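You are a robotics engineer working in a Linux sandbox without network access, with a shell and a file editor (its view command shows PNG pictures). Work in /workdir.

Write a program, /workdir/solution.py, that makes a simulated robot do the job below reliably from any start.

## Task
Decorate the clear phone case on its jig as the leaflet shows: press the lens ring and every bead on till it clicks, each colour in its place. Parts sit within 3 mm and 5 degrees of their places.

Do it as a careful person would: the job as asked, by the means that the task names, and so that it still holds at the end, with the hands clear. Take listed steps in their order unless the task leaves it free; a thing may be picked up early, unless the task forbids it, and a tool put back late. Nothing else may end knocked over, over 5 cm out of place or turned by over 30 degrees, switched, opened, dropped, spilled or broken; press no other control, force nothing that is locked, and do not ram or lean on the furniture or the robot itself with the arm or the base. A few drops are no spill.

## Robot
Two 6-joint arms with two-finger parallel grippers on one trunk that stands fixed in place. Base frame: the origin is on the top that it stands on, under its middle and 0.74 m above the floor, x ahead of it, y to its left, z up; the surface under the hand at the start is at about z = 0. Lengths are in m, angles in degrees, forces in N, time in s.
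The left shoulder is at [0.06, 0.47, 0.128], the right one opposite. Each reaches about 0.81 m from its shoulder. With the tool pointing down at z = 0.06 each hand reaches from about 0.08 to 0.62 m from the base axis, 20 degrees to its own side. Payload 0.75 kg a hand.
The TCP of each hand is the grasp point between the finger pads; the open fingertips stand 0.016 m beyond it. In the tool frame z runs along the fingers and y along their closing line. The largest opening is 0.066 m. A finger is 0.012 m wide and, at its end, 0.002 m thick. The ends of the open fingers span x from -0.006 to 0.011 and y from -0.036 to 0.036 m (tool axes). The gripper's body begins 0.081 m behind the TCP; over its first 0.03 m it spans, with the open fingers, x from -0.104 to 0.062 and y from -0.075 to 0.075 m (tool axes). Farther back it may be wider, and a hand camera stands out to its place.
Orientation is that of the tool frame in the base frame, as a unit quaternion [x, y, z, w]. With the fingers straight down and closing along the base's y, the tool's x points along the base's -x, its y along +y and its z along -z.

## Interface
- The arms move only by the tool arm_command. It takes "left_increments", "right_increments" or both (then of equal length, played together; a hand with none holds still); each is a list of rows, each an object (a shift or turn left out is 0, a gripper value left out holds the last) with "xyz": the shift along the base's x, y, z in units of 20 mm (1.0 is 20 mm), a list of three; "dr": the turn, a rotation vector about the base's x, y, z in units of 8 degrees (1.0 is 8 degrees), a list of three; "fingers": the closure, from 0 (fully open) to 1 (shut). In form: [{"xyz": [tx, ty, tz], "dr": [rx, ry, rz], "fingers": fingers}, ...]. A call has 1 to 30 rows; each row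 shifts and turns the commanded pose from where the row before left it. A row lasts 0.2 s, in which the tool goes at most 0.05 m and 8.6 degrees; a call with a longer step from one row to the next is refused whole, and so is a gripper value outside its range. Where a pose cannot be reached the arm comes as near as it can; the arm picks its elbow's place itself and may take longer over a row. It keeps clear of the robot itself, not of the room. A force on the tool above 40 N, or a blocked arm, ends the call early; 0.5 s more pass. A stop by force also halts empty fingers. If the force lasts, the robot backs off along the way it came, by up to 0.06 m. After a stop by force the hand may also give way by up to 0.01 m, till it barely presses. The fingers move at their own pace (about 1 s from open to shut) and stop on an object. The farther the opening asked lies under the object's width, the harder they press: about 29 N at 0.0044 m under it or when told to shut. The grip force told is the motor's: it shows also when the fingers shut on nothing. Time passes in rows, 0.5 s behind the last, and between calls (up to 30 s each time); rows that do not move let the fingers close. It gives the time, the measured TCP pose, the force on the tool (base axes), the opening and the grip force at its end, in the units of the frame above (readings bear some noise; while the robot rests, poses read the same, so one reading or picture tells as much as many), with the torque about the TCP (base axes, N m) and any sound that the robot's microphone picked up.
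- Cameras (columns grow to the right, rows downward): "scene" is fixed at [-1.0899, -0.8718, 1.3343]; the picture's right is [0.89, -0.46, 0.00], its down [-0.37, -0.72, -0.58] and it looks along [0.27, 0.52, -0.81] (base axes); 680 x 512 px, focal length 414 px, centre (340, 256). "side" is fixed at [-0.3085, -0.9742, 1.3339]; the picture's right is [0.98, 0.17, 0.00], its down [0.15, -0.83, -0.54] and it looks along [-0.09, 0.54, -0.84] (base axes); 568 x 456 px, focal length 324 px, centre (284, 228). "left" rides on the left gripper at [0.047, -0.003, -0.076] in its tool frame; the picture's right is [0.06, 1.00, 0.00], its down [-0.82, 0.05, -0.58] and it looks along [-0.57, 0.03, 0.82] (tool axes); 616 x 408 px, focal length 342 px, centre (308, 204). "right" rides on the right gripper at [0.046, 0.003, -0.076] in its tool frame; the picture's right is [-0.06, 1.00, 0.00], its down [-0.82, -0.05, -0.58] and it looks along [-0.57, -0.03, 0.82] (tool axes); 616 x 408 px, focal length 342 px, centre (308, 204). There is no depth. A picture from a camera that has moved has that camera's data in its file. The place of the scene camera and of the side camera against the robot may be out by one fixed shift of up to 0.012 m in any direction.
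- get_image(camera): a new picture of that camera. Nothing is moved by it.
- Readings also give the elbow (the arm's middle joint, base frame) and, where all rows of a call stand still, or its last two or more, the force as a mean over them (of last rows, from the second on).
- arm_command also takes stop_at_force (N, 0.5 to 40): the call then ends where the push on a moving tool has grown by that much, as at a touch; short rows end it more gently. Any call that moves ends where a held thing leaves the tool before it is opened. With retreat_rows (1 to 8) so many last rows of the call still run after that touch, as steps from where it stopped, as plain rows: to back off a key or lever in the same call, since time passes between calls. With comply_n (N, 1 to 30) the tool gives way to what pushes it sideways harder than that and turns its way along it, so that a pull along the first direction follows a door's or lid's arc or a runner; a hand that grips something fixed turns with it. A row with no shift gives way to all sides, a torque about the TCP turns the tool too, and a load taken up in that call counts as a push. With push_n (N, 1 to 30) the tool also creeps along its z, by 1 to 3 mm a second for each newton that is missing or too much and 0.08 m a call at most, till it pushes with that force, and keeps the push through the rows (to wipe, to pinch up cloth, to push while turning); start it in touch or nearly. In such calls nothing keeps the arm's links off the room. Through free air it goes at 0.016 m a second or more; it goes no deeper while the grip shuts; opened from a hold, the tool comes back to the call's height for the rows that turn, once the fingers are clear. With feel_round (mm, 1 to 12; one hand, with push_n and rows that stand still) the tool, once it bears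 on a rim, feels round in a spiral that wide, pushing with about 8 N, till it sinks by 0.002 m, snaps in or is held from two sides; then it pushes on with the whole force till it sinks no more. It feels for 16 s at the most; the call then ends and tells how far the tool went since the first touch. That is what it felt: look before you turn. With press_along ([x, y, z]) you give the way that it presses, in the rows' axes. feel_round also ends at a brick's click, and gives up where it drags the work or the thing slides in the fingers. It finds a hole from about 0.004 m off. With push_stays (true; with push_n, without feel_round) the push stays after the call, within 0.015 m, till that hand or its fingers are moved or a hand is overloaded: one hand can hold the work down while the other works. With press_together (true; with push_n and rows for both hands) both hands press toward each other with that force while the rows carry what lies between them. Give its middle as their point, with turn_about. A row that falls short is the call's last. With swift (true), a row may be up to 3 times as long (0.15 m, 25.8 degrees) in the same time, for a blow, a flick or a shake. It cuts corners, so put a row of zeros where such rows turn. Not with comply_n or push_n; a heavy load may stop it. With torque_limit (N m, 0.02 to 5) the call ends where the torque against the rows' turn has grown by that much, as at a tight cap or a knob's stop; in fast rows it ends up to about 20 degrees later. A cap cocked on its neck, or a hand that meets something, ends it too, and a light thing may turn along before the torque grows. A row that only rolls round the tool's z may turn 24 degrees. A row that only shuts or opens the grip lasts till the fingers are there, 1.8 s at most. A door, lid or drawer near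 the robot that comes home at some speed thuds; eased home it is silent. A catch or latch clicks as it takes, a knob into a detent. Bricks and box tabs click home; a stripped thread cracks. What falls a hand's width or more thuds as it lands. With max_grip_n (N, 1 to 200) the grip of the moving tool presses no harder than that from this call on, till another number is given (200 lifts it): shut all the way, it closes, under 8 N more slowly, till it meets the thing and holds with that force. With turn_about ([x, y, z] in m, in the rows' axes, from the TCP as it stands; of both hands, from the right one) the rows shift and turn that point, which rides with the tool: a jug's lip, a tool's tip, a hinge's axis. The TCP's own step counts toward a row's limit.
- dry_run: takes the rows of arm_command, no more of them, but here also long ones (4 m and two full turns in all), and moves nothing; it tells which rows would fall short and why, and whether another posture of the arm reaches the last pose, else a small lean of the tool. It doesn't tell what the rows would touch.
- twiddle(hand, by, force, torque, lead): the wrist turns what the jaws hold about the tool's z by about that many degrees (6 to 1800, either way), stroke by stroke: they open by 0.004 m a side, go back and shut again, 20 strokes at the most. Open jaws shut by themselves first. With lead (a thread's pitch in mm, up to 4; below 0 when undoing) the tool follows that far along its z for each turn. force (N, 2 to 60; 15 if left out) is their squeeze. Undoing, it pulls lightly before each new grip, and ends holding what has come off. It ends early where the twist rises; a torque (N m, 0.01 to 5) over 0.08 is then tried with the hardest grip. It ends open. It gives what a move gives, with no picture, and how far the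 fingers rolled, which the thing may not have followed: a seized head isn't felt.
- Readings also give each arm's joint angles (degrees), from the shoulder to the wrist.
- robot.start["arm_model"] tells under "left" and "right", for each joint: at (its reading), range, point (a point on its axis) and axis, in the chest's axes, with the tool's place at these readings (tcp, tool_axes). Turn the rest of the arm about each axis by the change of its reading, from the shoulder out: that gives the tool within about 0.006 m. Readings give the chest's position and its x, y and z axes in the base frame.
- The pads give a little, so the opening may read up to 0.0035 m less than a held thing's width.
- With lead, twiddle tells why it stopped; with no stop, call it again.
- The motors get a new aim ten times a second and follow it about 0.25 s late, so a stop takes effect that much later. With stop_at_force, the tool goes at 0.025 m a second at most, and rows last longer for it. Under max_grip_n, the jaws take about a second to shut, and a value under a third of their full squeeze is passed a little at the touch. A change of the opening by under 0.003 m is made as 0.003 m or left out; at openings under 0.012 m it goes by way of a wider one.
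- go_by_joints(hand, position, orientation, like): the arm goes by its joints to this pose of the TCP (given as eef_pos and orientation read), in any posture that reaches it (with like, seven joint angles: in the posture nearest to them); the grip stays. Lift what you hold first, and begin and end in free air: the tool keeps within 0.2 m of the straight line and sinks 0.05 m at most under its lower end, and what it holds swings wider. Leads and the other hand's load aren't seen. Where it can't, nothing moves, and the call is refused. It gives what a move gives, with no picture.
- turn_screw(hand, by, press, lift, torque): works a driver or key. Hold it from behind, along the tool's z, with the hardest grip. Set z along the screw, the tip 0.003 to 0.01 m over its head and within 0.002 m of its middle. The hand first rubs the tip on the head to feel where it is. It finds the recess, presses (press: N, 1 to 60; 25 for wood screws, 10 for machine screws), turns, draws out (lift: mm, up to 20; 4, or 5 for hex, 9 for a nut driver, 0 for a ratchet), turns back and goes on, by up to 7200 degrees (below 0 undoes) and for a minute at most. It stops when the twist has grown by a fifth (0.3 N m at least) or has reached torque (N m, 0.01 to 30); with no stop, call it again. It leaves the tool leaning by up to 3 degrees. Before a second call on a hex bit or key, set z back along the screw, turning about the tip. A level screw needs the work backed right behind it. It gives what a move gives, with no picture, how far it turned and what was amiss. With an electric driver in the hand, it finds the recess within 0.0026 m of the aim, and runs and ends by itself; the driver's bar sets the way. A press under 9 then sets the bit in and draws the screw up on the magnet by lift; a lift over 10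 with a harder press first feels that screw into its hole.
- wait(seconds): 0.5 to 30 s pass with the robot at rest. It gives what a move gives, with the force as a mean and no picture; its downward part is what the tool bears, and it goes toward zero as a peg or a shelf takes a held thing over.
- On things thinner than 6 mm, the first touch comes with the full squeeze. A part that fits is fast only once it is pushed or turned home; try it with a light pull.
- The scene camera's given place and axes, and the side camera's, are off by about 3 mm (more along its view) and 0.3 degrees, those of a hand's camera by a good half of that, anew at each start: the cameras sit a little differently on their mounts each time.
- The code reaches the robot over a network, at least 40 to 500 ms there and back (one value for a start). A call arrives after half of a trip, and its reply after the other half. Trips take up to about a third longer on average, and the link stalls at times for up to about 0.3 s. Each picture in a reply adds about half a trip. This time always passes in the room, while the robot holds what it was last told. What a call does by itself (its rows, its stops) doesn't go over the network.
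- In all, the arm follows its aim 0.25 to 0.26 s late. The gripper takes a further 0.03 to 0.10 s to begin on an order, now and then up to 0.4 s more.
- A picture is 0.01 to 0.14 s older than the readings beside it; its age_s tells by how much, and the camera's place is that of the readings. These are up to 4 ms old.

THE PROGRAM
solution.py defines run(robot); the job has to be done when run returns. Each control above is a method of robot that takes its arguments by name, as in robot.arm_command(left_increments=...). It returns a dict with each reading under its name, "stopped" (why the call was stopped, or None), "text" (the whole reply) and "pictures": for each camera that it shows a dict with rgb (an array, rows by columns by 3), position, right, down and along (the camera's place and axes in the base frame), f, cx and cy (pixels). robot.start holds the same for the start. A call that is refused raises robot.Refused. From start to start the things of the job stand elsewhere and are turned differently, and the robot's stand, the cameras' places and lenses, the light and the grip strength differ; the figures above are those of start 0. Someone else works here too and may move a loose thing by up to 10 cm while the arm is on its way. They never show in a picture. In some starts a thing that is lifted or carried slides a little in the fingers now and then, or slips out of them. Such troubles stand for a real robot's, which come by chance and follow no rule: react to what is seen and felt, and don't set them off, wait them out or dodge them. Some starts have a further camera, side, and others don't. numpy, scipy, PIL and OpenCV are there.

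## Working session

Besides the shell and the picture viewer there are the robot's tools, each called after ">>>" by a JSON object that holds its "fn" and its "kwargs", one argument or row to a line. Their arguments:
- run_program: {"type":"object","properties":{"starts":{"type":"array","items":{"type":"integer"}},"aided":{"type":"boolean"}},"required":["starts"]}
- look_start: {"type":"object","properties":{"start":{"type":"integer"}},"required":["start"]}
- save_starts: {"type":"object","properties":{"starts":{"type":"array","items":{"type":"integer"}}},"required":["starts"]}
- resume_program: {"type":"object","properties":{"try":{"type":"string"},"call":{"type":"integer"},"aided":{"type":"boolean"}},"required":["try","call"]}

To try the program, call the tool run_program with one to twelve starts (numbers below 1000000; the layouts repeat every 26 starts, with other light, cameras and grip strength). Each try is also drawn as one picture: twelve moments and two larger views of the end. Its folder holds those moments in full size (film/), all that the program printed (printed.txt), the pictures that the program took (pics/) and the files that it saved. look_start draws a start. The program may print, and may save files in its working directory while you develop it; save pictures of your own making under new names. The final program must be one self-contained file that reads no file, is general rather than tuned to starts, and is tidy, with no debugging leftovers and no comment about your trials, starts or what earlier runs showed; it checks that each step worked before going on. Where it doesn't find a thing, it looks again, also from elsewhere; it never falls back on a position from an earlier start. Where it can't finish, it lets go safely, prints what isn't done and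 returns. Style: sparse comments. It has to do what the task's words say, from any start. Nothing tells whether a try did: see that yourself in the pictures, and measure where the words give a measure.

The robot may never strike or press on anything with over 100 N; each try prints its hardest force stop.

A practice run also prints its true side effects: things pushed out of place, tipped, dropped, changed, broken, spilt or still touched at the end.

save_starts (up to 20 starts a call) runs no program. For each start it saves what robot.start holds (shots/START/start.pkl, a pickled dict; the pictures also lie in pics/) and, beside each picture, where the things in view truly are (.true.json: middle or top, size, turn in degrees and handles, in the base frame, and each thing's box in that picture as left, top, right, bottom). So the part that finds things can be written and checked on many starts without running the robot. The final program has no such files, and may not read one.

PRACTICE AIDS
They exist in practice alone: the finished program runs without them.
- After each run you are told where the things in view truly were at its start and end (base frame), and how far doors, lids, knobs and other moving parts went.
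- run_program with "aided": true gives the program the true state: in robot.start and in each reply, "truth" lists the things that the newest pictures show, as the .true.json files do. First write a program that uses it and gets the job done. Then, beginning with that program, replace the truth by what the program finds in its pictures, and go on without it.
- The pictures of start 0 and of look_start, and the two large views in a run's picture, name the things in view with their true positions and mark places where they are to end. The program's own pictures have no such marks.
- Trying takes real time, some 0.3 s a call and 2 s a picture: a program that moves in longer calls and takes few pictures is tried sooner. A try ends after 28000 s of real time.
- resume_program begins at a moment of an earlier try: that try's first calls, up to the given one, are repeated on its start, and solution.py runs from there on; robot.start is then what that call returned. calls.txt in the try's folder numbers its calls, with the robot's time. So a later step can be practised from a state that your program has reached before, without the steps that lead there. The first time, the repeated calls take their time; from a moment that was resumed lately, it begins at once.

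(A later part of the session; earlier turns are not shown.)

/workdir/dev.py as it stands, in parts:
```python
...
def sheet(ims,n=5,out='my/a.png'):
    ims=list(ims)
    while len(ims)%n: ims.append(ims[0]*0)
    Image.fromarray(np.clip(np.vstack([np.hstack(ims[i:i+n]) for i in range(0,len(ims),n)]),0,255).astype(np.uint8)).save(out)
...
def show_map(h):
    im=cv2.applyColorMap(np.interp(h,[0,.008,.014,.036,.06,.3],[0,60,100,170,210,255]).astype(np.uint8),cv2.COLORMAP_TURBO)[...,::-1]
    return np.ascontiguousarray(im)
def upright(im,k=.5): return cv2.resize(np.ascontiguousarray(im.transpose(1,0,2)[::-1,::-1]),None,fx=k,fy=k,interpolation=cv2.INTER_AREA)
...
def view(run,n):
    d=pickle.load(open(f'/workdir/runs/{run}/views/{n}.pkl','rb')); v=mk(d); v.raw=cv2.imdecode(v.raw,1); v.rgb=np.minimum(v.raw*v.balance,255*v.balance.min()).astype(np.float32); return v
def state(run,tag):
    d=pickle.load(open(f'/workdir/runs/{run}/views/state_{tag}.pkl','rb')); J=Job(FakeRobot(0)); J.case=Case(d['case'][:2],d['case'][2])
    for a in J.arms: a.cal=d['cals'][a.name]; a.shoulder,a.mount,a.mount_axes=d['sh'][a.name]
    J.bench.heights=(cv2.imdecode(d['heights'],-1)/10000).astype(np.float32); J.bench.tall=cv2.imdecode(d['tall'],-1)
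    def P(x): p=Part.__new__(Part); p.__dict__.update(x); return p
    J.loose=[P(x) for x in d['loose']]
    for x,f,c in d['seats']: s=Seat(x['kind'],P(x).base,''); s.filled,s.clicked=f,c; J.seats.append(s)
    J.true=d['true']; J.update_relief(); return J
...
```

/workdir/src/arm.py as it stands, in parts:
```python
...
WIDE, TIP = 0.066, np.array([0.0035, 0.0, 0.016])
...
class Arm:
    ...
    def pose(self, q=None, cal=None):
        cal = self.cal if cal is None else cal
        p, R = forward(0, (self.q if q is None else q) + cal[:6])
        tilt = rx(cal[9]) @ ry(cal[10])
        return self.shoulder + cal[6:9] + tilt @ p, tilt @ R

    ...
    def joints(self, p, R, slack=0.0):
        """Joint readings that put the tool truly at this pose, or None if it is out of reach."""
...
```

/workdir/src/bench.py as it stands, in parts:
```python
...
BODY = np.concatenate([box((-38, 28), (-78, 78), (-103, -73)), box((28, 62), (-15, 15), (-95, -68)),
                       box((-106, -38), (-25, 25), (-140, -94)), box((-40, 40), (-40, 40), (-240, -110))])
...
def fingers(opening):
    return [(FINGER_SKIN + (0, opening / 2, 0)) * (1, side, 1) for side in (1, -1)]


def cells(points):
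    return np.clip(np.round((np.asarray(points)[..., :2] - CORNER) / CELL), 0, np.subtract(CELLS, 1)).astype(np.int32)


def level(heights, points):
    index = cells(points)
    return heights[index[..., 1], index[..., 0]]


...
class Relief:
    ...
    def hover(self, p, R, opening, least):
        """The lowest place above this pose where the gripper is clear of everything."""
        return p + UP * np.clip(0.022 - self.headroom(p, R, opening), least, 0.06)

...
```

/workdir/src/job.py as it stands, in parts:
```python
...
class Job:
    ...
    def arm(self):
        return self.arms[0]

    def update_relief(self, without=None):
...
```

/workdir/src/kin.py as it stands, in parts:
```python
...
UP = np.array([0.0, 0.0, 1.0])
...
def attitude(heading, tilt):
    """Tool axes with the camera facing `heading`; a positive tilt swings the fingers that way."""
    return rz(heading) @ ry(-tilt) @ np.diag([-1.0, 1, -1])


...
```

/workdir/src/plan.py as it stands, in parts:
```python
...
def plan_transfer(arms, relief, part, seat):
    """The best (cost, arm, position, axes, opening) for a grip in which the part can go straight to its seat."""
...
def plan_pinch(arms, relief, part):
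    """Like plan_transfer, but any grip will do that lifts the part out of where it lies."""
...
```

```bash
cd /workdir && awk '($1>=300 && $1<=335)' runs/022_start5/log.txt | cut -c1-170 | tail -14; sed -n 324,330p runs/022_start5/calls.txt | tr '\n' ' '; echo; grep -h "heard" runs/0[12]*/log.txt | sed 's/.*heard/heard/' | sort | uniq -c; awk '($1>=98 && $1<=98) || ($1>=380 && $1<=384) || ($1>=452&&$1<=457) || ($1>=570&&$1<=600)' runs/022_start5/log.txt | cut -c1-150 | grep -v settle; grep -B2 "free way" runs/022_start{6,12}/log.txt | cut -c1-170;  awk '($1>=140 && $1<=180)' runs/022_start12/log.txt | cut -c1-150
```

```text
 301  666  691    press 8 F16 fr 0.94 [  6.6 -25.5  36.6]
 303  670  697 == blue bead 7 from the lens end
 309  686  711  inspect right [-118.7 -231.6    6.9] [90.  81.5]  v82:0.92/88 v83:0.73/89 err [-1.   0.2 -0.1] tilt 90
 309  686  711  pick right att [ 81.5 -30. ] 19 cost 5.2 [ 65.  24. 105.  -4.  81. -13.]
 313  695  717    settle 0 [0.1 0.7 1.4] 0.2
 314  696  718    settle 1 [-0.3  0.4  0.7] 0.2
 316  700  722   held [ 9.2 -0.  17.3] [60. -0.] w 0.0125 v84 0.79 [ 0.4 -0.   0.1]
 318  706  729   grip v85 [ 9.   0.1 17.2] [58.9  1. ] [0.51, 0.5, 0.52, 0.09, 0.52] att [-14.9  60.3] err [-1.   0.4  0.5] tilt 2
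 323  713  738    settle 4 [ 0.7  0.2 -0.1] 0.3
 324  718  746    wiggle 0.0012 [0.  0.2 1.6] 0.0125
 328  728  772    ! None ['heard: snap']
 329  729  775    ! None ['heard: pop']
 329  729  775    press 21 F28 fr 0.91 [-5.  0. 36.]
 331  733  781 == yellow bead 8 from the lens end
324 717.5 s arm_command 325 720.2 s arm_command 326 722.6 s arm_command 327 725.0 s arm_command 328 727.5 s arm_command 329 728.7 s arm_command 330 730.5 s arm_command 
      1 heard: pop']
    192 heard: snap']
  98  196  205  inspect right [-108.   -94.9    6.8] [90.   0.2]  v38:0.88/88 v39:0.86/89 err [-0.2  0.1 -0.2] tilt 90
  98  196  206  PINCH 6.3
  98  196  206  pick right att [180.  -0.] 23 cost None [  67.   24.   98.    4.   59. -113.]
  98  196  206    TROUBLE travel there is no free way for the arm  v38:0.88/88 v39:0.86/89 v39 0.37 [0.7 0.1 3.3]
 384  856  903  inspect left [103.2  92.6   6.7] [  90.  -176.9]  v96:0.88/87 v97:0.64/92 err [ 0.4 -0.3 -0.3] tilt 90
 384  856  904  PINCH None
 384  856  904    TROUBLE fetch the fingers cannot get at the part  v96:0.88/87 v97:0.64/92 v97 0.32 [-0.5 -0.1  2.8]
 452 1007 1073  inspect left [103.   92.4   6.7] [  90.  -174.9]  v109:0.64/90 v110:0.47/93 v111:0.51/92 err [ 0.3 -0.3 -0.3] tilt 90
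 452 1007 1074  PINCH None
 452 1007 1074    TROUBLE fetch the fingers cannot get at the part  v109:0.64/90 v110:0.47/93 v111:0.51/92 v111 0.25 [ 0.7 -0.1  3.8]
 457 1025 1088  inspect right [-53.1 -76.3   6.7] [ 90.  -32.2]  v112:0.91/91 v113:0.73/90 err [-1.  -0.1 -0.3] tilt 90
 457 1025 1088  pick right att [-32.2 -30. ] 19 cost 6.2 [48. 35. 85. 36. 70. 66.]
 457 1025 1088    TROUBLE travel there is no free way for the arm  v112:0.91/91 v113:0.73/90 v113 0.41 [-0.3  0.1  2.6]
 570 1281 1360  laid [-176.   124.4    6.8] [ 90.  -85.2]
 575 1289 1367  inspect left [-175.9  124.8    6.9] [ 90.  -85.6]  v132:0.92/86 v133:0.73/88 err [ 0.9  1.  -0.1] tilt 90
 575 1289 1367  pick left att [-85.6 -42. ] 24 cost 3.3 [-79.  38.  87.  11.  97.   6.]
 583 1307 1381   held [ 8.8 -0.  17.7] [47.7 -0. ] w 0.0125 v134 0.86 [-0.1  0.3 -0. ]
 585 1312 1387   grip v135 [ 8.8 -0.2 17.6] [47.7 -0.1] [0.66, 0.67, 0.66, 0.1, 0.65] att [179.6  47.8] err [-0.3  0.7 -0. ] tilt 0
 588 1320 1399    wiggle 0.0012 [-0.4  0.9  1.9] 0.0125
 589 1323 1404    ! None ['heard: snap']
 590 1324 1407    press 8 F20 fr 1.04 [-64.7  25.6  36.9]
 592 1328 1412 == green bead 15 from the lens end
 594 1332 1417    TROUBLE inspect the part is not where it was seen  v136:0.00/90 v136 0.00 [0. 0. 0.]
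 598 1340 1424  inspect left [115.2  63.7   6.6] [  90.  -174.9]  v137:0.90/88 v138:0.71/89 err [ 0.4 -0.  -0.4] tilt 90
 598 1340 1424  PINCH 8.3
 598 1340 1424  pick left att [-170.  -15.] 24 cost None [-52.  39.  74.  22.  60. 112.]
runs/022_start6/log.txt- 223  425  460  inspect left [-156.4  157.9    6.8] [ 90.  -89.8]  v56:0.95/87 v57:0.85/88 err [-0.4 -0.8 -0.2] tilt 90
runs/022_start6/log.txt- 223  425  461  pick left att [-89.8 -36. ] 24 cost 3.4 [-78.  44.  71.   9. 100.  12.]
runs/022_start6/log.txt: 223  425  461    TROUBLE travel there is no free way for the arm  v56:0.95/87 v57:0.85/88 v57 0.36 [ 0.  -0.8  3. ]
--
runs/022_start12/log.txt- 371  696  749  inspect left [-134.2  169.5    6.7] [ 90.  -35.6]  v86:0.83/86 v87:0.69/92 err [ 1.   1.8 -0.3] tilt 90
runs/022_start12/log.txt- 371  696  749  pick left att [-35.6 -36. ] 24 cost 3.4 [-63.  41.  76. -12.  97. -24.]
runs/022_start12/log.txt: 371  696  749    TROUBLE travel there is no free way for the arm  v86:0.83/86 v87:0.69/92 v87 0.49 [ 0.6 -0.6  3. ]
 140  249  259   held [ 8.7 -0.  16.8] [53.9 -0. ] w 0.0126 v45 0.71 [ 0.2 -0.   0.2]
 142  255  266   grip v46 [ 9.   0.1 16.9] [53.5  0.1] [0.55, 0.55, 0.56, 0.06, 0.56] att [-45.2  54.1] err [0.3 0.  1. ] tilt 0
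 145  259  270    settle 2 [-0.1 -0.4 -0.6] 0.3
 146  263  277    wiggle 0.0012 [ 1.  -0.7  2.3] 0.0126
 151  273  294    press 21 F35 fr 0.92 [ 56.8 -25.4  37. ]
 157  282  304   sits purple bead 1 from the lens end False v48 0.78 [0.5 0.  3.3] 3
 163  292  314  inspect right [ 56.1 -24.9  45.4] [0. 0.]  v49:0.97/0 v50:0.73/0 v51:0.62/0 err [0.1 0.1 1.2] tilt 0
 163  292  315  pick right att [135.  -0.] 24 cost 2.2 [ 49.  33.  75.   2.  73. -85.]
 169  304  325    settle 1 [0.1 0.1 1.9] 0.1
 174  309  329    settle 5 [0.6 0.5 0.2] 0.1
 176  313  334   held [ 3.4  0.  17.7] [   0.1 -180. ] w 0.0126 v52 0.59 [-0.1 -0.2 -0.1]
 178  314  335   grip v53 [ 3.5  0.2 17.8] [  0.7 154.9] [0.49, 0.48, 0.49, 0.45, 0.01] att [135.1   0. ] err [-0.6  0.2  0.9] tilt 0
 180  317  339    settle 1 [-0.2  0.1 -0.1] 0.1
```

```bash
cd /workdir && cat >> dev.py <<'E'
def worst(J,p,R,o):
    P=np.concatenate([BODY,*fingers(o),[TIP+0.008*UP]]); pts=p+P@R.T; d=pts[:,2]-level(J.relief.wide,pts); i=d.argmin(); return round(d[i]*1000),(pts[i]*1000).astype(int),(P[i]*1000).astype(int)
def setup(run,tag):
    J=state(run,tag); part=J.loose[-1]; v=view(run,tag)
    if J.arm.name!=v.name: J.arms.reverse()
    J.arm.q=v.q; J.arms[1].q=J.arms[1].joints(np.array([0.27, J.arms[1].side * 0.5, 0.25]), attitude(0, 0))
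    seat=[s for s in J.seats if not s.filled and s.home.kind==part.kind][0]; J.update_relief(part); return J,part,seat
E
cat > z3.py <<'E'
from dev import *
for run,tag in (('022_start5',39),('022_start5',113),('022_start6',57),('022_start12',87)):
    J,part,seat=setup(run,tag); plan=d=plan_transfer(J.arms,J.relief,part,seat)
    if not d or d[0]>7: plan=plan_pinch(J.arms,J.relief,part) or d
    _,a,p,R,o=plan; h=J.relief.hover(p,R,o,.025); print(worst(J,*a.pose(),WIDE),worst(J,h,R,o),worst(J,h,R,WIDE))
J,part,seat=setup('022_start5',97); print(part.centre); im=show_map(J.relief.heights); cv2.circle(im,cells(part.centre).tolist(),7,(255,255,255),1)
sheet([cv2.resize(upright(im[750:1100,400:650],1),(616,408)),view('022_start5',96).raw[::-1,::-1]],2)
E
python3 z3.py
```

```text
(28, array([ 268, -134,   42]), array([  8, -34,  16])) (22, array([232, -83,  30]), array([ 4, 11, 16])) (9, array([ 232, -105,   30]), array([ 4, 34, 16]))
(27, array([ 288, -126,   40]), array([  8, -34,  16])) (22, array([298, -47,  41]), array([-1, 10, 16])) (10, array([305, -23,  45]), array([ 6, 34, 16]))
(41, array([108, 124,  40]), array([ 8, 34, 16])) (23, array([171,  93,  23]), array([ 3,  0, 24])) (14, array([206,  85,  26]), array([-1, 34, 16]))
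(44, array([182,  63,  55]), array([ 3,  0, 24])) (23, array([198, 100,  22]), array([ 3,  0, 24])) (14, array([185,  67,  26]), array([ -1, -34,  16]))
[0.45 0.11 0.01]
```

View /workdir/my/a.png

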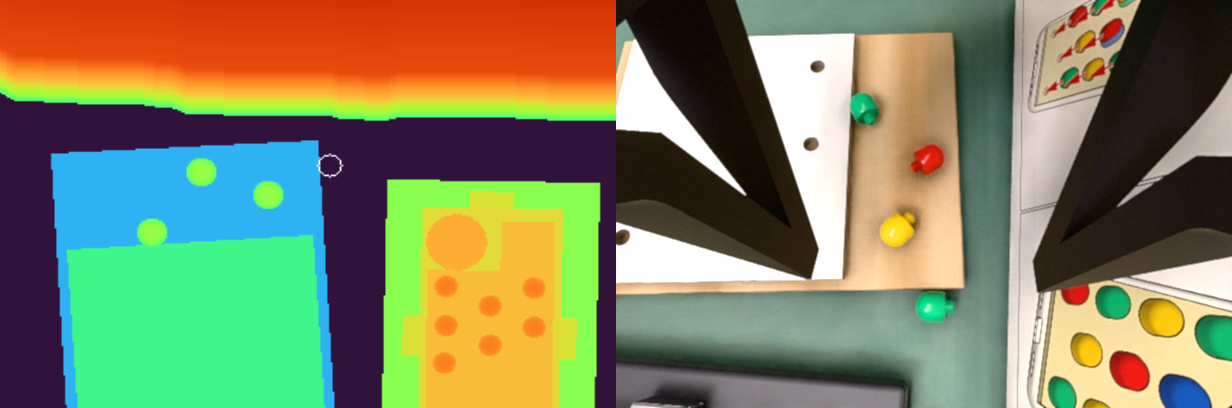

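```bash
cd /workdir && wc -l src/*.py && cat src/arm.py
```

```text
   238 src/arm.py
   208 src/bead.py
   187 src/bench.py
   101 src/case.py
    74 src/debug.py
    54 src/exp1.py
    43 src/exp2.py
    45 src/exp3.py
    23 src/exp3b.py
    66 src/exp4.py
    11 src/exp4a.py
    42 src/exp5.py
   120 src/exp6.py
    43 src/exp7.py
    14 src/exp8.py
   489 src/job.py
    84 src/kin.py
   192 src/plan.py
  2034 total


LOWER = np.array([-170, -60, 36, -150, 20, -166]) * DEG
HIGHER = np.array([170, 66, 165, 150, 121, 166]) * DEG
STIFFNESS = np.array([43, 265, 227, 78, 37, 10.4])
FRICTION = np.array([0.14, 1.05, 0.38, 0.1, 0.17, 0.18]) * DEG
DROOP = np.array([0, -2.25, -1.0, -0.55, -0.3, 0.18]) * DEG
WIDE, TIP = 0.066, np.array([0.0035, 0.0, 0.016])
# Spread of the calibration: joint zeros, base shift, base tilt, camera shift, camera turn.
SPREAD = np.r_[np.array([2, 1, 1, 5, 3, 4]) * DEG, 0.03, 0.03, 0.005, [0.6 * DEG] * 2,
               [0.002] * 3, [0.2 * DEG] * 3]


class Trouble(Exception):
    """A step did not work out and may be tried again."""


class View:
    """A hand camera's picture with the joint angles it was taken at."""

    def __init__(self, arm, picture):
        self.arm, self.raw, self.width = arm, picture["rgb"], arm.width
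        self.f, self.centre = picture["f"], np.array([picture["cx"], picture["cy"]]) - 0.5
        R = camera_axes(picture) @ arm.mount_axes.T
        self.q = inverse(arm.shoulder, picture["position"] - R @ arm.mount, R)
        if self.q is None:
            self.q = arm.q
        self.refresh()

    def refresh(self):
        self.rgb = np.minimum(self.raw * self.arm.balance, 255 * self.arm.balance.min()).astype(np.float32)
        (self.eye, self.axes), self.tool = self.arm.camera(self.q), self.arm.pose(self.q)

    def project(self, points):
        local = (points - self.eye) @ self.axes
        return self.f * local[..., :2] / np.maximum(local[..., 2:], 1e-3) + self.centre

    def rays(self, pixels):
        d = np.c_[(np.reshape(pixels, (-1, 2)) - self.centre) / self.f, np.ones(np.size(pixels) // 2)]
        return d @ self.axes.T / np.linalg.norm(d, axis=1, keepdims=True)

    def ground(self, pixels, z):
        d = self.rays(pixels)
        return self.eye + d * (z - self.eye[2]) / np.minimum(d[:, 2:], -1e-3)


def camera_axes(picture):
    return Rotation.from_matrix(np.c_[picture["right"], picture["down"], picture["along"]]).as_matrix()


class Arm:
    """One arm: its calibrated kinematics and a servo that makes up for friction and droop."""

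    def __init__(self, robot, name):
        start = robot.start
        self.robot, self.name, self.side = robot, name, 1 if name == "left" else -1
        self.shoulder = np.round(np.add(start["arm_model"][name]["point"][1], start["chest position"]), 3)
        self.cal, self.balance, self.clicks, self.failed = np.zeros(len(SPREAD)), np.ones(3), 0, []
        self.trim, self.lean, self.friction = np.zeros(6), np.zeros(6), 0.85 * FRICTION
        self.read(start)
        self.order = self.command(self.q)
        p, R = forward(self.shoulder, self.q)
        picture = start["pictures"][name]
        self.mount, self.mount_axes = R.T @ (picture["position"] - p), R.T @ camera_axes(picture)

    def read(self, reply):
        n = self.name
        R = Rotation.from_quat(reply[n + "_orientation"]).as_matrix()
        self.q = inverse(self.shoulder, np.array(reply[n + "_eef_pos"]), R)
        if self.q is None:
            flip = -self.side
            self.q = np.delete(reply[n + "_joint angles"], 2) * [flip, 1, 1, flip, 1, flip] * DEG
        self.width, self.force = reply[n + "_width"], np.linalg.norm(reply[n + "_wrist_force"])
        self.listen(reply)

    def listen(self, reply):
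        self.clicks += bool(re.search("heard:.*(snap|click)", reply.get("text", "")))

    def command(self, q):
        """The order that should bring the soft joints to rest at q."""
        return q + self.droop(q) + self.trim + self.friction * self.lean

    def droop(self, q):
        axes, (p, R) = jacobian(q)[3:].T, forward(self.shoulder, q)
        elbow = rz(q[0]) @ ry(q[1]) @ UPPER
        load = p - (HAND - 0.05) * R[:, 2] - self.shoulder
        levers = np.array([load, load + 0.7 * elbow, load - elbow, R[:, 2], R[:, 2], R[:, 0]])
        return DROOP * np.sum(axes * np.cross(levers, -UP), axis=1)

    def pose(self, q=None, cal=None):
        cal = self.cal if cal is None else cal
        p, R = forward(0, (self.q if q is None else q) + cal[:6])
        tilt = rx(cal[9]) @ ry(cal[10])
        return self.shoulder + cal[6:9] + tilt @ p, tilt @ R

    def camera(self, q, cal=None):
        cal = self.cal if cal is None else cal
        p, R = self.pose(q, cal)
        return p + R @ (self.mount + cal[11:14]), R @ rotmat(cal[14:17]) @ self.mount_axes

    def joints(self, p, R, slack=0.0):
        """Joint readings that put the tool truly at this pose, or None if it is out of reach."""
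        tilt = rx(self.cal[9]) @ ry(self.cal[10])
        q = inverse(0, tilt.T @ (p - self.shoulder - self.cal[6:9]), tilt.T @ R)
        if q is None:
            return None
        q = q - self.cal[:6]
        return q if np.all(q > LOWER - slack) and np.all(q < HIGHER + slack) else None

    @contextlib.contextmanager
    def trying(self, p, R):
        """Remember this pose if the step goes wrong, so that the next plan is a different one."""
        self.failed.append((p, R))
        yield
        self.failed.pop()

    def look(self):
        """A picture, taken once the arm has come to rest."""
        for _ in range(4):
            reply = self.robot.get_image(camera=self.name)
            self.listen(reply)
            view = View(self, reply["pictures"][self.name])
            drift, self.q = np.linalg.norm(view.eye - self.camera(self.q)[0]), view.q
            if drift < 0.001:
                break
        return view

    def send(self, orders, opening=None):
        rows, (p, R) = [], forward(self.shoulder, self.order)
        for order in orders:
            p1, R1 = forward(self.shoulder, order)
            shift, turn = (p1 - p) / 0.02, rotvec(R1 @ R.T) / (8 * DEG)
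            n = int(max(np.linalg.norm(shift) / 2.4, np.linalg.norm(turn) / 1.05)) + 1
            rows += [{"xyz": (shift / n).tolist(), "dr": (turn / n).tolist()} for _ in range(n)]
            p, R = p1, R1
        if opening is not None:
            rows[0]["fingers"] = float(np.clip(1 - opening / WIDE, 0, 1))
        self.order = orders[-1]
        for i in range(0, len(rows), 30):
            reply = self.robot.arm_command(**{self.name + "_increments": rows[i:i + 30]})
            self.read(reply)
            if reply["stopped"] or "out of reach" in reply["text"]:
                self.order, self.trim = self.q, np.zeros(6)
                raise Trouble(f"the {self.name} arm stopped short")

    def follow(self, path, opening=None):
        orders, last = [], self.q
        for q in path:
            self.lean = np.clip(self.lean + (q - last) / (0.1 * DEG), -1, 1)
            orders.append(self.command(q))
            last = q
        self.send(orders + orders[-1:] * 2, opening)
        # The robot takes only increments, so its standing order is reckoned from where the arm came to rest.
        self.order = self.order + 0.7 * (self.command(self.q) - self.trim - self.order)
        self.trim = 0.3 * self.trim

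    def between(self, a, b, pace=0.03):
        n = 1
        while True:
            path = np.linspace(a, b, n + 1)
            poses = [forward(0, q) for q in path]
            need = max(max(np.linalg.norm(v[0] - u[0]) / pace, np.linalg.norm(v[1] - u[1]) / (11 * DEG))
                       for u, v in zip(poses, poses[1:]))
            if need <= 1:
                return list(path[1:])
            n = int(n * need) + 1

    def glide(self, p, R, pace=0.008):
        """Move in a straight line."""
        p0, R0 = self.pose()
        turn = rotvec(R @ R0.T)
        n = int(max(np.linalg.norm(p - p0) / pace, np.linalg.norm(turn) / (4 * DEG))) + 1
        path = [self.joints(p0 + (p - p0) * t, rotmat(turn * t) @ R0, 3 * DEG) for t in np.arange(1, n + 1) / n]
        if any(q is None for q in path) or np.abs(np.diff([self.q] + path, axis=0)).max() > 30 * DEG:
            raise Trouble("a straight move is out of reach")
        self.follow(path)

    def at(self, point):
        p, R = self.pose()
        return p + R @ point

    def jacobian(self, point):
        J = jacobian(self.q + self.cal[:6])
        J[:3] += np.cross(J[3:].T, self.pose()[1] @ point).T
        return J

    def error(self, goal, R, point):
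        return np.r_[goal - self.at(point), rotvec(R @ self.pose()[1].T)]

    def nudge(self, error, point, slack):
        """One correction of a point of the tool, made mostly with the joints that run lightly."""
        weight = 1 / np.r_[slack, [1.5 * DEG] * 3]
        A = np.vstack([self.jacobian(point) * weight[:, None], np.eye(6) / (2 * DEG)])
        step = np.linalg.lstsq(A, np.r_[error * weight, np.zeros(6)], rcond=None)[0]
        aim, lean = self.q + step, self.lean
        self.lean = np.clip(step / (0.06 * DEG), -1, 1)
        self.send([self.command(aim)] * 2)
        miss = np.clip(aim - self.q, -0.4 * DEG, 0.4 * DEG)
        self.trim = np.clip(self.trim + 0.5 * miss, -DEG, DEG)
        self.friction[1] = np.clip(self.friction[1] + 0.08 * miss[1] * (self.lean - lean)[1], 0.4 * DEG, 1.6 * DEG)

    def settle(self, goal, R, point, beside, above, tries):
        """Bring a point of the tool to the goal within these leeways; gives the distance that is left."""
        slack = np.array([beside, beside, above])
        for attempt in range(tries + 1):
            error = self.error(goal, R, point)
            if np.all(np.abs(error[:3]) < slack * (1 + 0.1 * attempt)) and np.linalg.norm(error[3:]) < 2.5 * DEG:
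                break
            if attempt < tries:
                self.nudge(np.r_[np.clip(error[:3], -0.006, 0.006), error[3:]], point, slack)
        return np.linalg.norm(error[:3])

    def wiggle(self, goal, point, radius, rows=16):
        """Lower a point of the tool to the goal in small circles, so that what it holds finds its seat."""
        J, shift = self.jacobian(point), goal - self.at(point)
        moves, orders = np.linalg.inv(J)[:, :3], []
        self.lean = np.clip(moves @ shift / (0.3 * DEG), -1, 1) * (0, 1, 1, 0, 0, 0)
        for k in range(1, rows + 1):
            swing = rz(k * 72 * DEG)[:, 0] * (k < rows)
            q = self.q + moves @ (shift * (1, 1, 0.3 * min(k / 3, 1) + 0.7 * k / rows) + radius * swing)
            drag = J[:3].T @ swing * 1.5 * k / rows / STIFFNESS
            orders.append(self.command(q) + drag)
        self.send(orders + orders[-1:])

    def press(self, point, forces, limit):
        """Bear down on a point of the tool, rocking it a little, harder and harder until something clicks."""
        rest, clicks, last = self.order, self.clicks, 0
        for force in forces:
            if self.clicks > clicks or last and self.force + force - last > limit:
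                break
            loads = [-f * UP for f in np.arange(last + 3, force, 3)]
            loads += [0.12 * force * rz(k * 72 * DEG)[:, 0] - force * UP for k in range(6)] + [-force * UP]
            self.send([rest + self.jacobian(point)[:3].T @ load / STIFFNESS for load in loads])
            last = force
        self.send([(self.order + rest) / 2, rest])

    def grip(self, opening):
        self.send([self.order] * 4, opening)
```

```bash
cd /workdir && cat src/job.py
```

```text
SIGHT = unit([-0.33, 0, 0.94])
# Calibration views as (heading, side to look from, tilt, distance).
CALIBRATION = [(0, 0, 5, 0.25), (-50, 0, 10, 0.22), (-100, -50, 25, 0.2), (-140, 0, 35, 0.18), (-30, -70, 35, 0.2),
               (0, 0, 35, 0.17), (40, 60, 30, 0.22), (100, 20, 15, 0.16), (140, 0, 35, 0.2)]
SURVEY = [(-0.13, 0.08), (0, 0.08), (0.12, 0.08), (0.12, 0.28), (0, 0.28), (-0.13, 0.28)]


class Job:
    def __init__(self, robot):
        self.robot, self.random = robot, np.random.default_rng(0)
        self.arms = [Arm(robot, "left"), Arm(robot, "right")]
        self.first_views = {arm: View(arm, robot.start["pictures"][arm.name]) for arm in self.arms}
        self.bench, self.case, self.loose, self.seats = Bench([arm.shoulder for arm in self.arms]), None, [], []
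        self.held = self.lost_at = None
        self.update_relief()

    @property
    def arm(self):
        return self.arms[0]

    def update_relief(self, without=None):
        heights = self.bench.heights.copy()
        for part in self.loose:
            if part is not without:
                part.draw(heights, 0.002)
        for seat in self.seats:
            if seat.filled and seat is not without:
                seat.home.draw(heights, 0)
        self.relief = Relief(heights)

    # Moving

    def use(self, arm):
        if arm is not self.arm:
            self.park()
            self.arms.reverse()

    def park(self):
        self.travel(self.arm.joints(np.array([0.27, self.arm.side * 0.5, 0.25]), attitude(0, 0)))

    def rise(self, least=0.0):
        arm, (p, R) = self.arm, self.arm.pose()
        above = self.relief.hover(p, R, arm.width, least)
        if above[2] < p[2] + 0.01:
            return
        if all(arm.joints(end, R, 2 * DEG) is not None for end in (p, above)):
            arm.glide(above, R)
        else:
            arm.follow(arm.between(arm.q, arm.q - (0, 3 * (above[2] - p[2]), 0, 0, 0, 0), 0.008))

    def travel(self, goal, opening=None):
        arm, pace = self.arm, 0.02 if self.held else 0.03
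        self.rise()
        stops = plan_way(arm, self.relief, goal, {arm.width, opening or arm.width})
        if stops is None:
            raise Trouble("there is no free way for the arm")
        arm.follow([q for a, b in zip(stops, stops[1:]) for q in arm.between(a, b, pace)], opening)

    def come_over(self, p, R, opening=None):
        goal = self.arm.joints(self.relief.hover(p, R, opening or self.arm.width, 0.025), R, 3 * DEG)
        if goal is None:
            raise Trouble("the way down is out of reach")
        self.travel(goal, opening)

    # Looking

    def look_at(self, target, distance, sides=(UP,), earlier=()):
        """A view of the target from near one of these sides, and from another side than the earlier views."""
        arm, options = self.arm, []
        for lean, azimuth in [(0, 0), *itertools.product((18, 35, 50), range(0, 360, 30))]:
            swing = rotmat(rz(azimuth * DEG) @ (0, lean * DEG, 0))
            way = swing[:, 2]
            cost = 4 * np.arccos(min(np.max(np.dot(sides, way)), 1)) + 3 * self.relief.hides(target, way)
            cost += 10 * any(way @ unit(view.eye - target) > np.cos(32 * DEG) for view in earlier)
            for heading in range(0, 360, 30):
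                R = swing @ attitude(heading * DEG, np.arcsin(SIGHT[0]))
                p = target - R @ (arm.mount + SIGHT * distance)
                q = arm.joints(p, R, -4 * DEG)
                if q is not None:
                    options.append((cost + 0.4 * np.linalg.norm((q - arm.q) * (2, 2, 2, 1, 1, 0.7)), q, p, R))
        for _, q, p, R in sorted(options, key=lambda option: option[0]):
            if self.relief.headroom(p, R, WIDE) > 0.02:
                self.travel(q, WIDE)
                return arm.look()
        raise Trouble("there is no place to look from")

    def find_case(self):
        for y in (0, -0.12, 0.12, -0.24, 0.22):
            target, views = np.array([0.32, y, PLATE]), []
            for _ in range(4):
                views.append(self.look_at(target, 0.26, earlier=views[1:]))
                matches = match_lattice(views[-1].ground(dark_spots(views[-1].rgb), PLATE))
                if not matches or matches[0][0] < 7:
                    break
                _, centre, yaw, _ = matches[0]
                if sole_match(matches, 13):
                    return Case(centre, yaw)
                target = np.r_[centre, PLATE]
        raise Trouble("the phone case is not to be seen")

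    def calibrate(self, loose):
        """Learn the arm's true kinematics from views of the case's holes."""
        arm, views, sightings, errors = self.arm, [], [], []
        for count, (heading, azimuth, tilt, distance) in enumerate(CALIBRATION * 2):
            again = count // len(CALIBRATION)
            if again and len(sightings) >= 6 and max(errors) < 1:
                break
            target = self.case.world((0, 0), PLATE)
            outward = np.arctan2(*(target - arm.shoulder)[1::-1])
            for more in np.array([0, 10, 20]) + 5 * again:
                R = (rotmat(rz(outward) @ (0, -more * DEG, 0))
                     @ rotmat(rz(outward - arm.side * azimuth * DEG) @ (0, -tilt * DEG, 0))
                     @ attitude(outward - arm.side * (heading + 20 * again) * DEG, 0))
                p = target - R @ (arm.mount + SIGHT * distance)
                q = arm.joints(p, R)
                if q is not None and self.relief.headroom(p, R, WIDE) > 0.02:
                    break
            else:
                continue
            self.travel(q)
            views.append(arm.look())
            sighting = self.case.sight(views[-1])
            if sighting:
                sightings.append(sighting)
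                errors = self.case.calibrate(arm, sightings, loose)
            while len(sightings) > 4 and max(errors) > 1:
                del sightings[np.argmax(errors)]
                errors = self.case.calibrate(arm, sightings, loose)
        if len(sightings) < 5:
            raise Trouble(f"the {arm.name} camera cannot make out the case's holes")
        arm.balance = white_balance(views)
        views.append(self.first_views[arm])
        for view in views:
            view.refresh()
        return views

    def read_leaflet(self, views):
        patterns = [tuple(pattern) for pattern in map(read_pattern, views) if pattern]
        for y, z in itertools.product((0, 0.1, -0.1, 0.2, -0.2), (0.06, 0.12)):
            if any(patterns.count(pattern) > 1 for pattern in patterns):
                break
            pattern = read_pattern(self.look_at(self.case.world((0.15 + 0.7 * z, y), z), 0.24, [unit((-1, 0, 1))]))
            patterns += [tuple(pattern)] if pattern else []
        if not patterns:
            raise Trouble("the leaflet cannot be read")
        return max(patterns, key=patterns.count)

    def survey(self):
        return [self.look_at(self.case.world((x, y * self.arm.side), 0), 0.28) for x, y in SURVEY]

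    def prepare(self):
        views, survey = [], []
        for arm in self.arms[::-1]:
            self.use(arm)
            loose = self.case is None
            self.case = self.case or self.find_case()
            views += self.calibrate(loose)
            survey += self.survey()
        self.seats = [Seat("ring", self.case.world(LENS, LENS_FLOOR), "the lens ring")]
        self.take_in(survey, views)
        for n, (hole, colour) in enumerate(zip(HOLES, self.read_leaflet(views))):
            self.seats.append(Seat(colour, self.case.world(hole, PLATE), f"{colour} bead {n + 1} from the lens end"))

    def take_in(self, views, others=()):
        self.bench.note([*views, *others])
        self.bench.rebuild(self.case)
        for view in views:
            self.spot(view)
        self.update_relief()

    def parts_in(self, view, shown):
        lens, found = self.seats[0], []
        for colour, pixel, radius, area in colour_blobs(view):
            centre = self.bench.hit(view, pixel, RADIUS)
            if centre is None:
                continue
            scale = (centre - view.eye) @ view.axes[:, 2] / view.f
            # The phone shows yellow through the case's sides and round its lens.
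            on_phone = view.ground(pixel, 0.027)[0]
            outside = self.case.outside(on_phone) if colour == "yellow" else 1
            if outside < 0.0035 and min(centre[2], level(self.bench.heights, on_phone)) < PLATE - 0.001:
                continue
            if 0.0055 < radius * scale < 0.009 if outside < 0.012 else (
                    0.0035 < radius * scale < 0.009 and area * scale ** 2 < 6e-4):
                found.append((colour, centre))
        if not lens.filled:
            for strength, point in ring_spots(view):
                top = self.bench.hit(view, view.project(point), RING_HEIGHT)
                if strength > 0.37 and top is not None and np.linalg.norm(np.cross(
                        unit(top - view.eye), lens.home.centre - top)) > 0.007:
                    found.append(("ring", top - UP * RING_HEIGHT / 2))
        for kind, centre in found:
            part = Part(kind, centre, blur(view, centre) + 0.004 * (not sample(shown, view.project(centre))))
            if unit(view.eye - centre)[2] > 0.6 and not self.seated(part):
                yield part

    def seated(self, part):
        return any(seat.filled and np.linalg.norm(seat.home.centre - part.centre) < 0.008 for seat in self.seats)

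    def spot(self, view):
        """Bring the list of loose parts up to date with what this view shows."""
        shown = cv2.erode(unhidden(view), np.ones((31, 31)), borderValue=0)
        fresh, unseen = list(self.parts_in(view, shown)), list(self.loose)
        pairs = [(np.linalg.norm((old.centre - new.centre)[:2]), old, new)
                 for old in unseen for new in fresh if old.kind == new.kind]
        for gap, old, new in sorted(pairs, key=lambda pair: pair[0]):
            if old in unseen and new in fresh and gap < old.radius + old.blur + new.blur:
                unseen.remove(old)
                fresh.remove(new)
                if new.blur < old.blur or gap > old.blur + new.blur:
                    old.centre, old.blur = new.centre, new.blur
        for part in unseen:
            way = unit(view.eye - part.centre)
            if way[2] > 0.88 and sample(shown, view.project(part.centre)) and part.kind != "ring":
                self.loose.remove(part)
        self.loose += fresh

    def nearer_arm(self, point):
        return min(self.arms, key=lambda arm: np.linalg.norm(point - arm.shoulder) - 0.06 * (arm is self.arm))

    def search(self, kind):
        """Look for missing parts of this kind: first where one was lost, and if none is left, all over the bench."""
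        wanted = sum(seat.home.kind == kind and not seat.filled for seat in self.seats)
        targets = []
        if self.lost_at is not None:
            targets += [(wanted, self.lost_at * (1, 1, 0) + rz(n * 120 * DEG) @ (-0.08 * (n > 0), 0, 0)) for n in range(4)]
        outskirts = [(-0.24, 0.1), (-0.22, 0.3), (-0.08, 0.42), (0.1, 0.42), (0.22, 0.3), (0, 0)]
        for places, side in itertools.product((SURVEY, outskirts), (self.arm.side, -self.arm.side)):
            targets += [(1, self.case.world((x, y * side) + self.random.uniform(-0.03, 0.03, 2), 0)) for x, y in places]
        self.lost_at = None
        for enough, target in targets:
            if sum(part.kind == kind for part in self.loose) >= enough:
                break
            self.use(self.nearer_arm(target))
            with contextlib.suppress(Trouble):
                self.take_in([self.look_at(target, 0.28)])

    def inspect(self, part):
        """Find out exactly how the part lies."""
        self.use(self.nearer_arm(part.centre))
        views = [self.look_at(part.centre, 0.17)]
        self.spot(views[0])
        if self.bench.outdated(views[0]):
            self.use(max(self.arms, key=lambda arm: arm.side * (part.centre[1] - self.case.place[1])))
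            self.take_in(self.survey())
        fit = fit_ring if part.kind == "ring" else functools.partial(fit_bead, part.kind)
        base, axis, score = fit(views, part.centre)
        while score > 0.3 and len(views) < 3:
            across = frame(axis)[:, 0]
            turns = (0, 180) if part.kind != "ring" and len(views) == 1 else range(0, 360, 30)
            sides = [unit(rz(turn * DEG) @ across + UP) for turn in turns]
            views.append(self.look_at(part.centre, 0.17, sides, views))
            base, axis, score = fit(views, part.centre)
            if abs(axis[2]) < 0.1 and score > 0.62:
                break
        self.forget(part)
        if score < 0.45 or self.seated(part.put(base, axis)):
            raise Trouble("the part is not where it was seen")
        self.loose = [other for other in self.loose if np.linalg.norm(other.centre - part.centre) > 0.009] + [part]
        if abs(axis[2]) < 0.1 or axis[2] > 0.997:
            part.axis = UP if axis[2] > 0.5 else unit(axis * (1, 1, 0))
            sag = min(np.array([0, WOOD, SHEET, JIG, PLATE]) - part.solid()[:, 2].min() - PEG * (
                part.kind != "ring" and axis[2] > 0.5), key=abs)
            part.centre = part.centre + UP * 0.7 * sag * (abs(sag) < 0.0025)
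        part.blur, self.lost_at = 0.001, None

    def forget(self, part):
        self.loose, self.lost_at = [other for other in self.loose if other is not part], part.centre

    def sits(self, seat, views):
        home = seat.home
        base, axis, score = track_part(views, home.kind, home.base, UP, 0.002, (0.002, 0.08), True)
        return score > 0.4 and np.linalg.norm(base - home.base) < 0.003 and axis[2] > 0.98

    def check(self, seat):
        self.use(self.nearer_arm(seat.home.centre))
        views = [self.look_at(seat.home.centre, 0.17)]
        views.append(self.look_at(seat.home.centre, 0.17, earlier=views))
        seat.filled, seat.tried = self.sits(seat, views), False
        seat.clicked &= seat.filled
        self.spot(views[0])
        self.update_relief()

    # Handling

    def descend(self, p, R, opening):
        """Lower the open fingers into this pose, step by step where there is little room beside them."""
        steps = [h for h in (0.02, 0.015, 0.01) if self.relief.room(p + (h - 0.005) * UP, R, (opening,)) < 0.004] + [0.005]
        self.arm.glide(p + (steps[0] + 0.001) * UP, R, 0.005)
        for height in steps + [0]:
            leeway = (0.001, 0.002, 5) if height else (0.0007, 0.0007, 8)
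            if self.arm.settle(p + R @ TIP + height * UP, R, TIP, *leeway) > leeway[1] + 0.002:
                raise Trouble("the fingers do not get down to the part")

    def pick(self, part, arm, p, R, opening):
        self.use(arm)
        self.come_over(p, R, opening)
        arm.glide(p + 0.022 * UP, R)
        base, axis, score = track_part([arm.look()], part.kind, part.base, part.axis, 0.003,
                                       (np.diag([0.002, 0.002, 0.0004]), 0.015), part.axis[2] > 0.9)
        if score < 0.22 or np.linalg.norm(base - part.base) > 0.0035:
            self.forget(part)
            raise Trouble("the part has moved")
        p = p + base - part.base
        part.put(base, part.axis)
        self.descend(p, R, opening)
        arm.grip(0)
        self.forget(part)
        if not -0.0035 < arm.width - 2 * part.radius < 0.006:
            arm.grip(opening)
            raise Trouble("the fingers missed the part")
        held = part.seen_from(*arm.pose())
        if abs(held.axis[1]) < 0.25:
            held.centre, held.axis = held.centre * (1, 0, 1), unit(held.axis * (1, 0, 1))
        self.held, self.lost_at = held, None
        self.rise(0.03)

    def check_hold(self):
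        if self.held and self.arm.width < 2 * self.held.radius - 0.004:
            self.held, self.lost_at = None, self.arm.at(TIP)
            raise Trouble("the part has slipped out of the fingers")

    def check_grip(self):
        """Follow the held part in case it has slid in the fingers."""
        self.check_hold()
        view = self.arm.look()
        part, fits = self.held.moved(*view.tool), []
        ray = unit(part.centre - view.eye)
        spread = 0.001 * np.eye(3) - 0.0008 * np.outer(ray, ray), 0.04
        for slide in (0, -0.002, 0.002, -0.004, 0.004):
            guess = part.base + slide * unit(np.cross(ray, view.tool[1][:, 1]))
            base, axis, score = track_part([view], part.kind, guess, part.axis, 0.002, spread)
            fits.append((score + 0.08 * (slide == 0), base, axis))
        self.held = part.put(*max(fits, key=lambda fit: fit[0])[1:]).seen_from(*view.tool)

    def set_in(self, seat, R, radius):
        """Work the held part into the seat and press on it; tells whether it went in."""
        arm, home, point, clicks = self.arm, seat.home.base, self.held.base, self.arm.clicks
        mouth, inside = home + (PEG + 0.0025) * UP, False
        arm.glide(mouth + 0.001 * UP - R @ point, R, 0.005)
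        arm.settle(mouth, R, point, 0.0006, 0.0013, 6)
        self.check_hold()
        seat.tried = True
        with contextlib.suppress(Trouble):
            arm.wiggle(home - 0.0015 * UP, point, radius)
            inside = arm.at(point)[2] < home[2] + PEG - 0.0015
            if inside:
                arm.press(point, (8, 13, 17, 21), 36)
        seat.filled = seat.clicked = arm.clicks > clicks
        return inside or seat.clicked

    def insert(self, seat):
        arm = self.arm
        for radii in ((0.0012, 0.002, 0.003), (0.002, 0.003, 0.004)):
            plan = seating(arm, self.relief, self.held, seat)
            if not plan:
                break
            arm.failed.append(plan[1:])
            self.come_over(*plan[1:])
            self.check_grip()
            R = rotmat(np.cross(plan[2] @ self.held.axis, UP)) @ plan[2]
            if self.relief.room(seat.home.base + 0.002 * UP - R @ self.held.base, R, (arm.width,)):
                if any(self.set_in(seat, R, radius) for radius in radii):
                    arm.failed.pop()
                    return self.release(0.005)
                self.rise(0.02)
        raise Trouble("the part does not go in")

    def release(self, gap):
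        self.arm.grip(self.arm.width + 0.001 + gap)
        self.held = None
        self.rise(0.03)

    def lay_down(self, seat):
        arm, plan = self.arm, plan_rest(self.arms, self.relief, self.held, seat)
        if not plan:
            raise Trouble("there is no bare spot for the part")
        _, p, R = plan
        with arm.trying(p, R):
            self.come_over(p, R)
            arm.glide(p + 0.003 * UP, R, 0.005)
            arm.settle(p + R @ TIP, R, TIP, 0.004, 0.0007, 6)
        self.check_hold()
        self.loose.append(self.held.moved(*arm.pose()))
        self.loose[-1].blur, self.loose[-1].laid_out = 0.01, True
        self.release(0.012)

    def press_home(self, seat):
        self.update_relief(seat)
        plan = plan_press(self.arms, self.relief, seat)
        self.update_relief()
        if not plan:
            raise Trouble("the fingers cannot get at the part")
        _, arm, point, goal, R, opening = plan
        self.use(arm)
        arm.failed.append((goal - R @ point, R))
        self.come_over(goal - R @ point, R, opening)
        clicks, seat.tried = arm.clicks, True
        seat.presses += 1
        with contextlib.suppress(Trouble):
            arm.glide(goal + 0.006 * UP - R @ point, R, 0.005)
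            arm.settle(goal + 0.005 * UP, R, point, 0.0005, 0.0012, 8)
            arm.glide(goal - R @ point, R, 0.002)
            arm.press(point, (12, 18, 23, 27, 31, 34, 37)[:3 + seat.presses], 36 + 2 * seat.presses)
        seat.clicked = arm.clicks > clicks
        self.rise(0.03)

    def fetch(self, seat):
        kind = seat.home.kind
        self.search(kind)
        parts = [part for part in self.loose if part.kind == kind]
        if not parts:
            raise Trouble("no such part is to be seen")
        part = min(parts, key=lambda part: part.misses + np.linalg.norm(part.centre - self.arm.shoulder)
                   - part.laid_out - 2 * (self.case.outside(part.centre) < 0))
        part.misses += 1
        self.inspect(part)
        self.update_relief(part)
        plan = direct = plan_transfer(self.arms, self.relief, part, seat)
        if not direct or direct[0] > 7 and not (part.laid_out and part.misses == 1):
            plan = plan_pinch(self.arms, self.relief, part) or direct
        if not plan:
            raise Trouble("the fingers cannot get at the part")
        with plan[1].trying(*plan[2:4]):
            self.pick(part, *plan[1:])
        if plan is direct:
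            self.insert(seat)
        else:
            self.lay_down(seat)

    def recover(self, seat):
        """Get the hand clear and empty."""
        if self.held:
            self.arm.grip(0)
            with contextlib.suppress(Trouble):
                self.check_hold()
        self.rise()
        if self.held:
            self.lay_down(seat)

    def fill(self, seat, attempts):
        for _ in range(attempts):
            try:
                self.update_relief()
                self.recover(seat)
                if seat.clicked:
                    return
                if seat.tried:
                    self.check(seat)
                if seat.filled:
                    self.press_home(seat)
                else:
                    self.fetch(seat)
            except (Trouble, self.robot.Refused) as trouble:
                print(f"{seat.name}: {trouble}")

    def review(self):
        """See that every part is still in its place."""
        middle = self.case.world((0, 0), PLATE)
        self.use(self.nearer_arm(middle))
        views = [self.look_at(self.case.world((x, 0), PLATE), 0.2) for x in (0.035, -0.035)]
        for seat in self.seats:
            if not any(self.sits(seat, [view]) for view in views):
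                self.check(seat)

    def finish(self):
        for step in (self.update_relief, lambda: self.recover(self.seats[-1] if self.seats else None),
                     lambda: self.held and self.release(0.01), self.park):
            with contextlib.suppress(Trouble, self.robot.Refused):
                step()


def run(robot):
    job = Job(robot)
    try:
        job.prepare()
        for _ in range(3):
            for seat in job.seats:
                job.fill(seat, 10)
            job.review()
            if all(seat.clicked for seat in job.seats):
                break
    except (Trouble, robot.Refused) as trouble:
        print("Stopped:", trouble)
    job.finish()
    left = [seat.name for seat in job.seats if not seat.clicked] if len(job.seats) > 1 else ["the whole job"]
    print("Not done: " + ", ".join(left) if left else "The ring and all beads have clicked into their places.")
```

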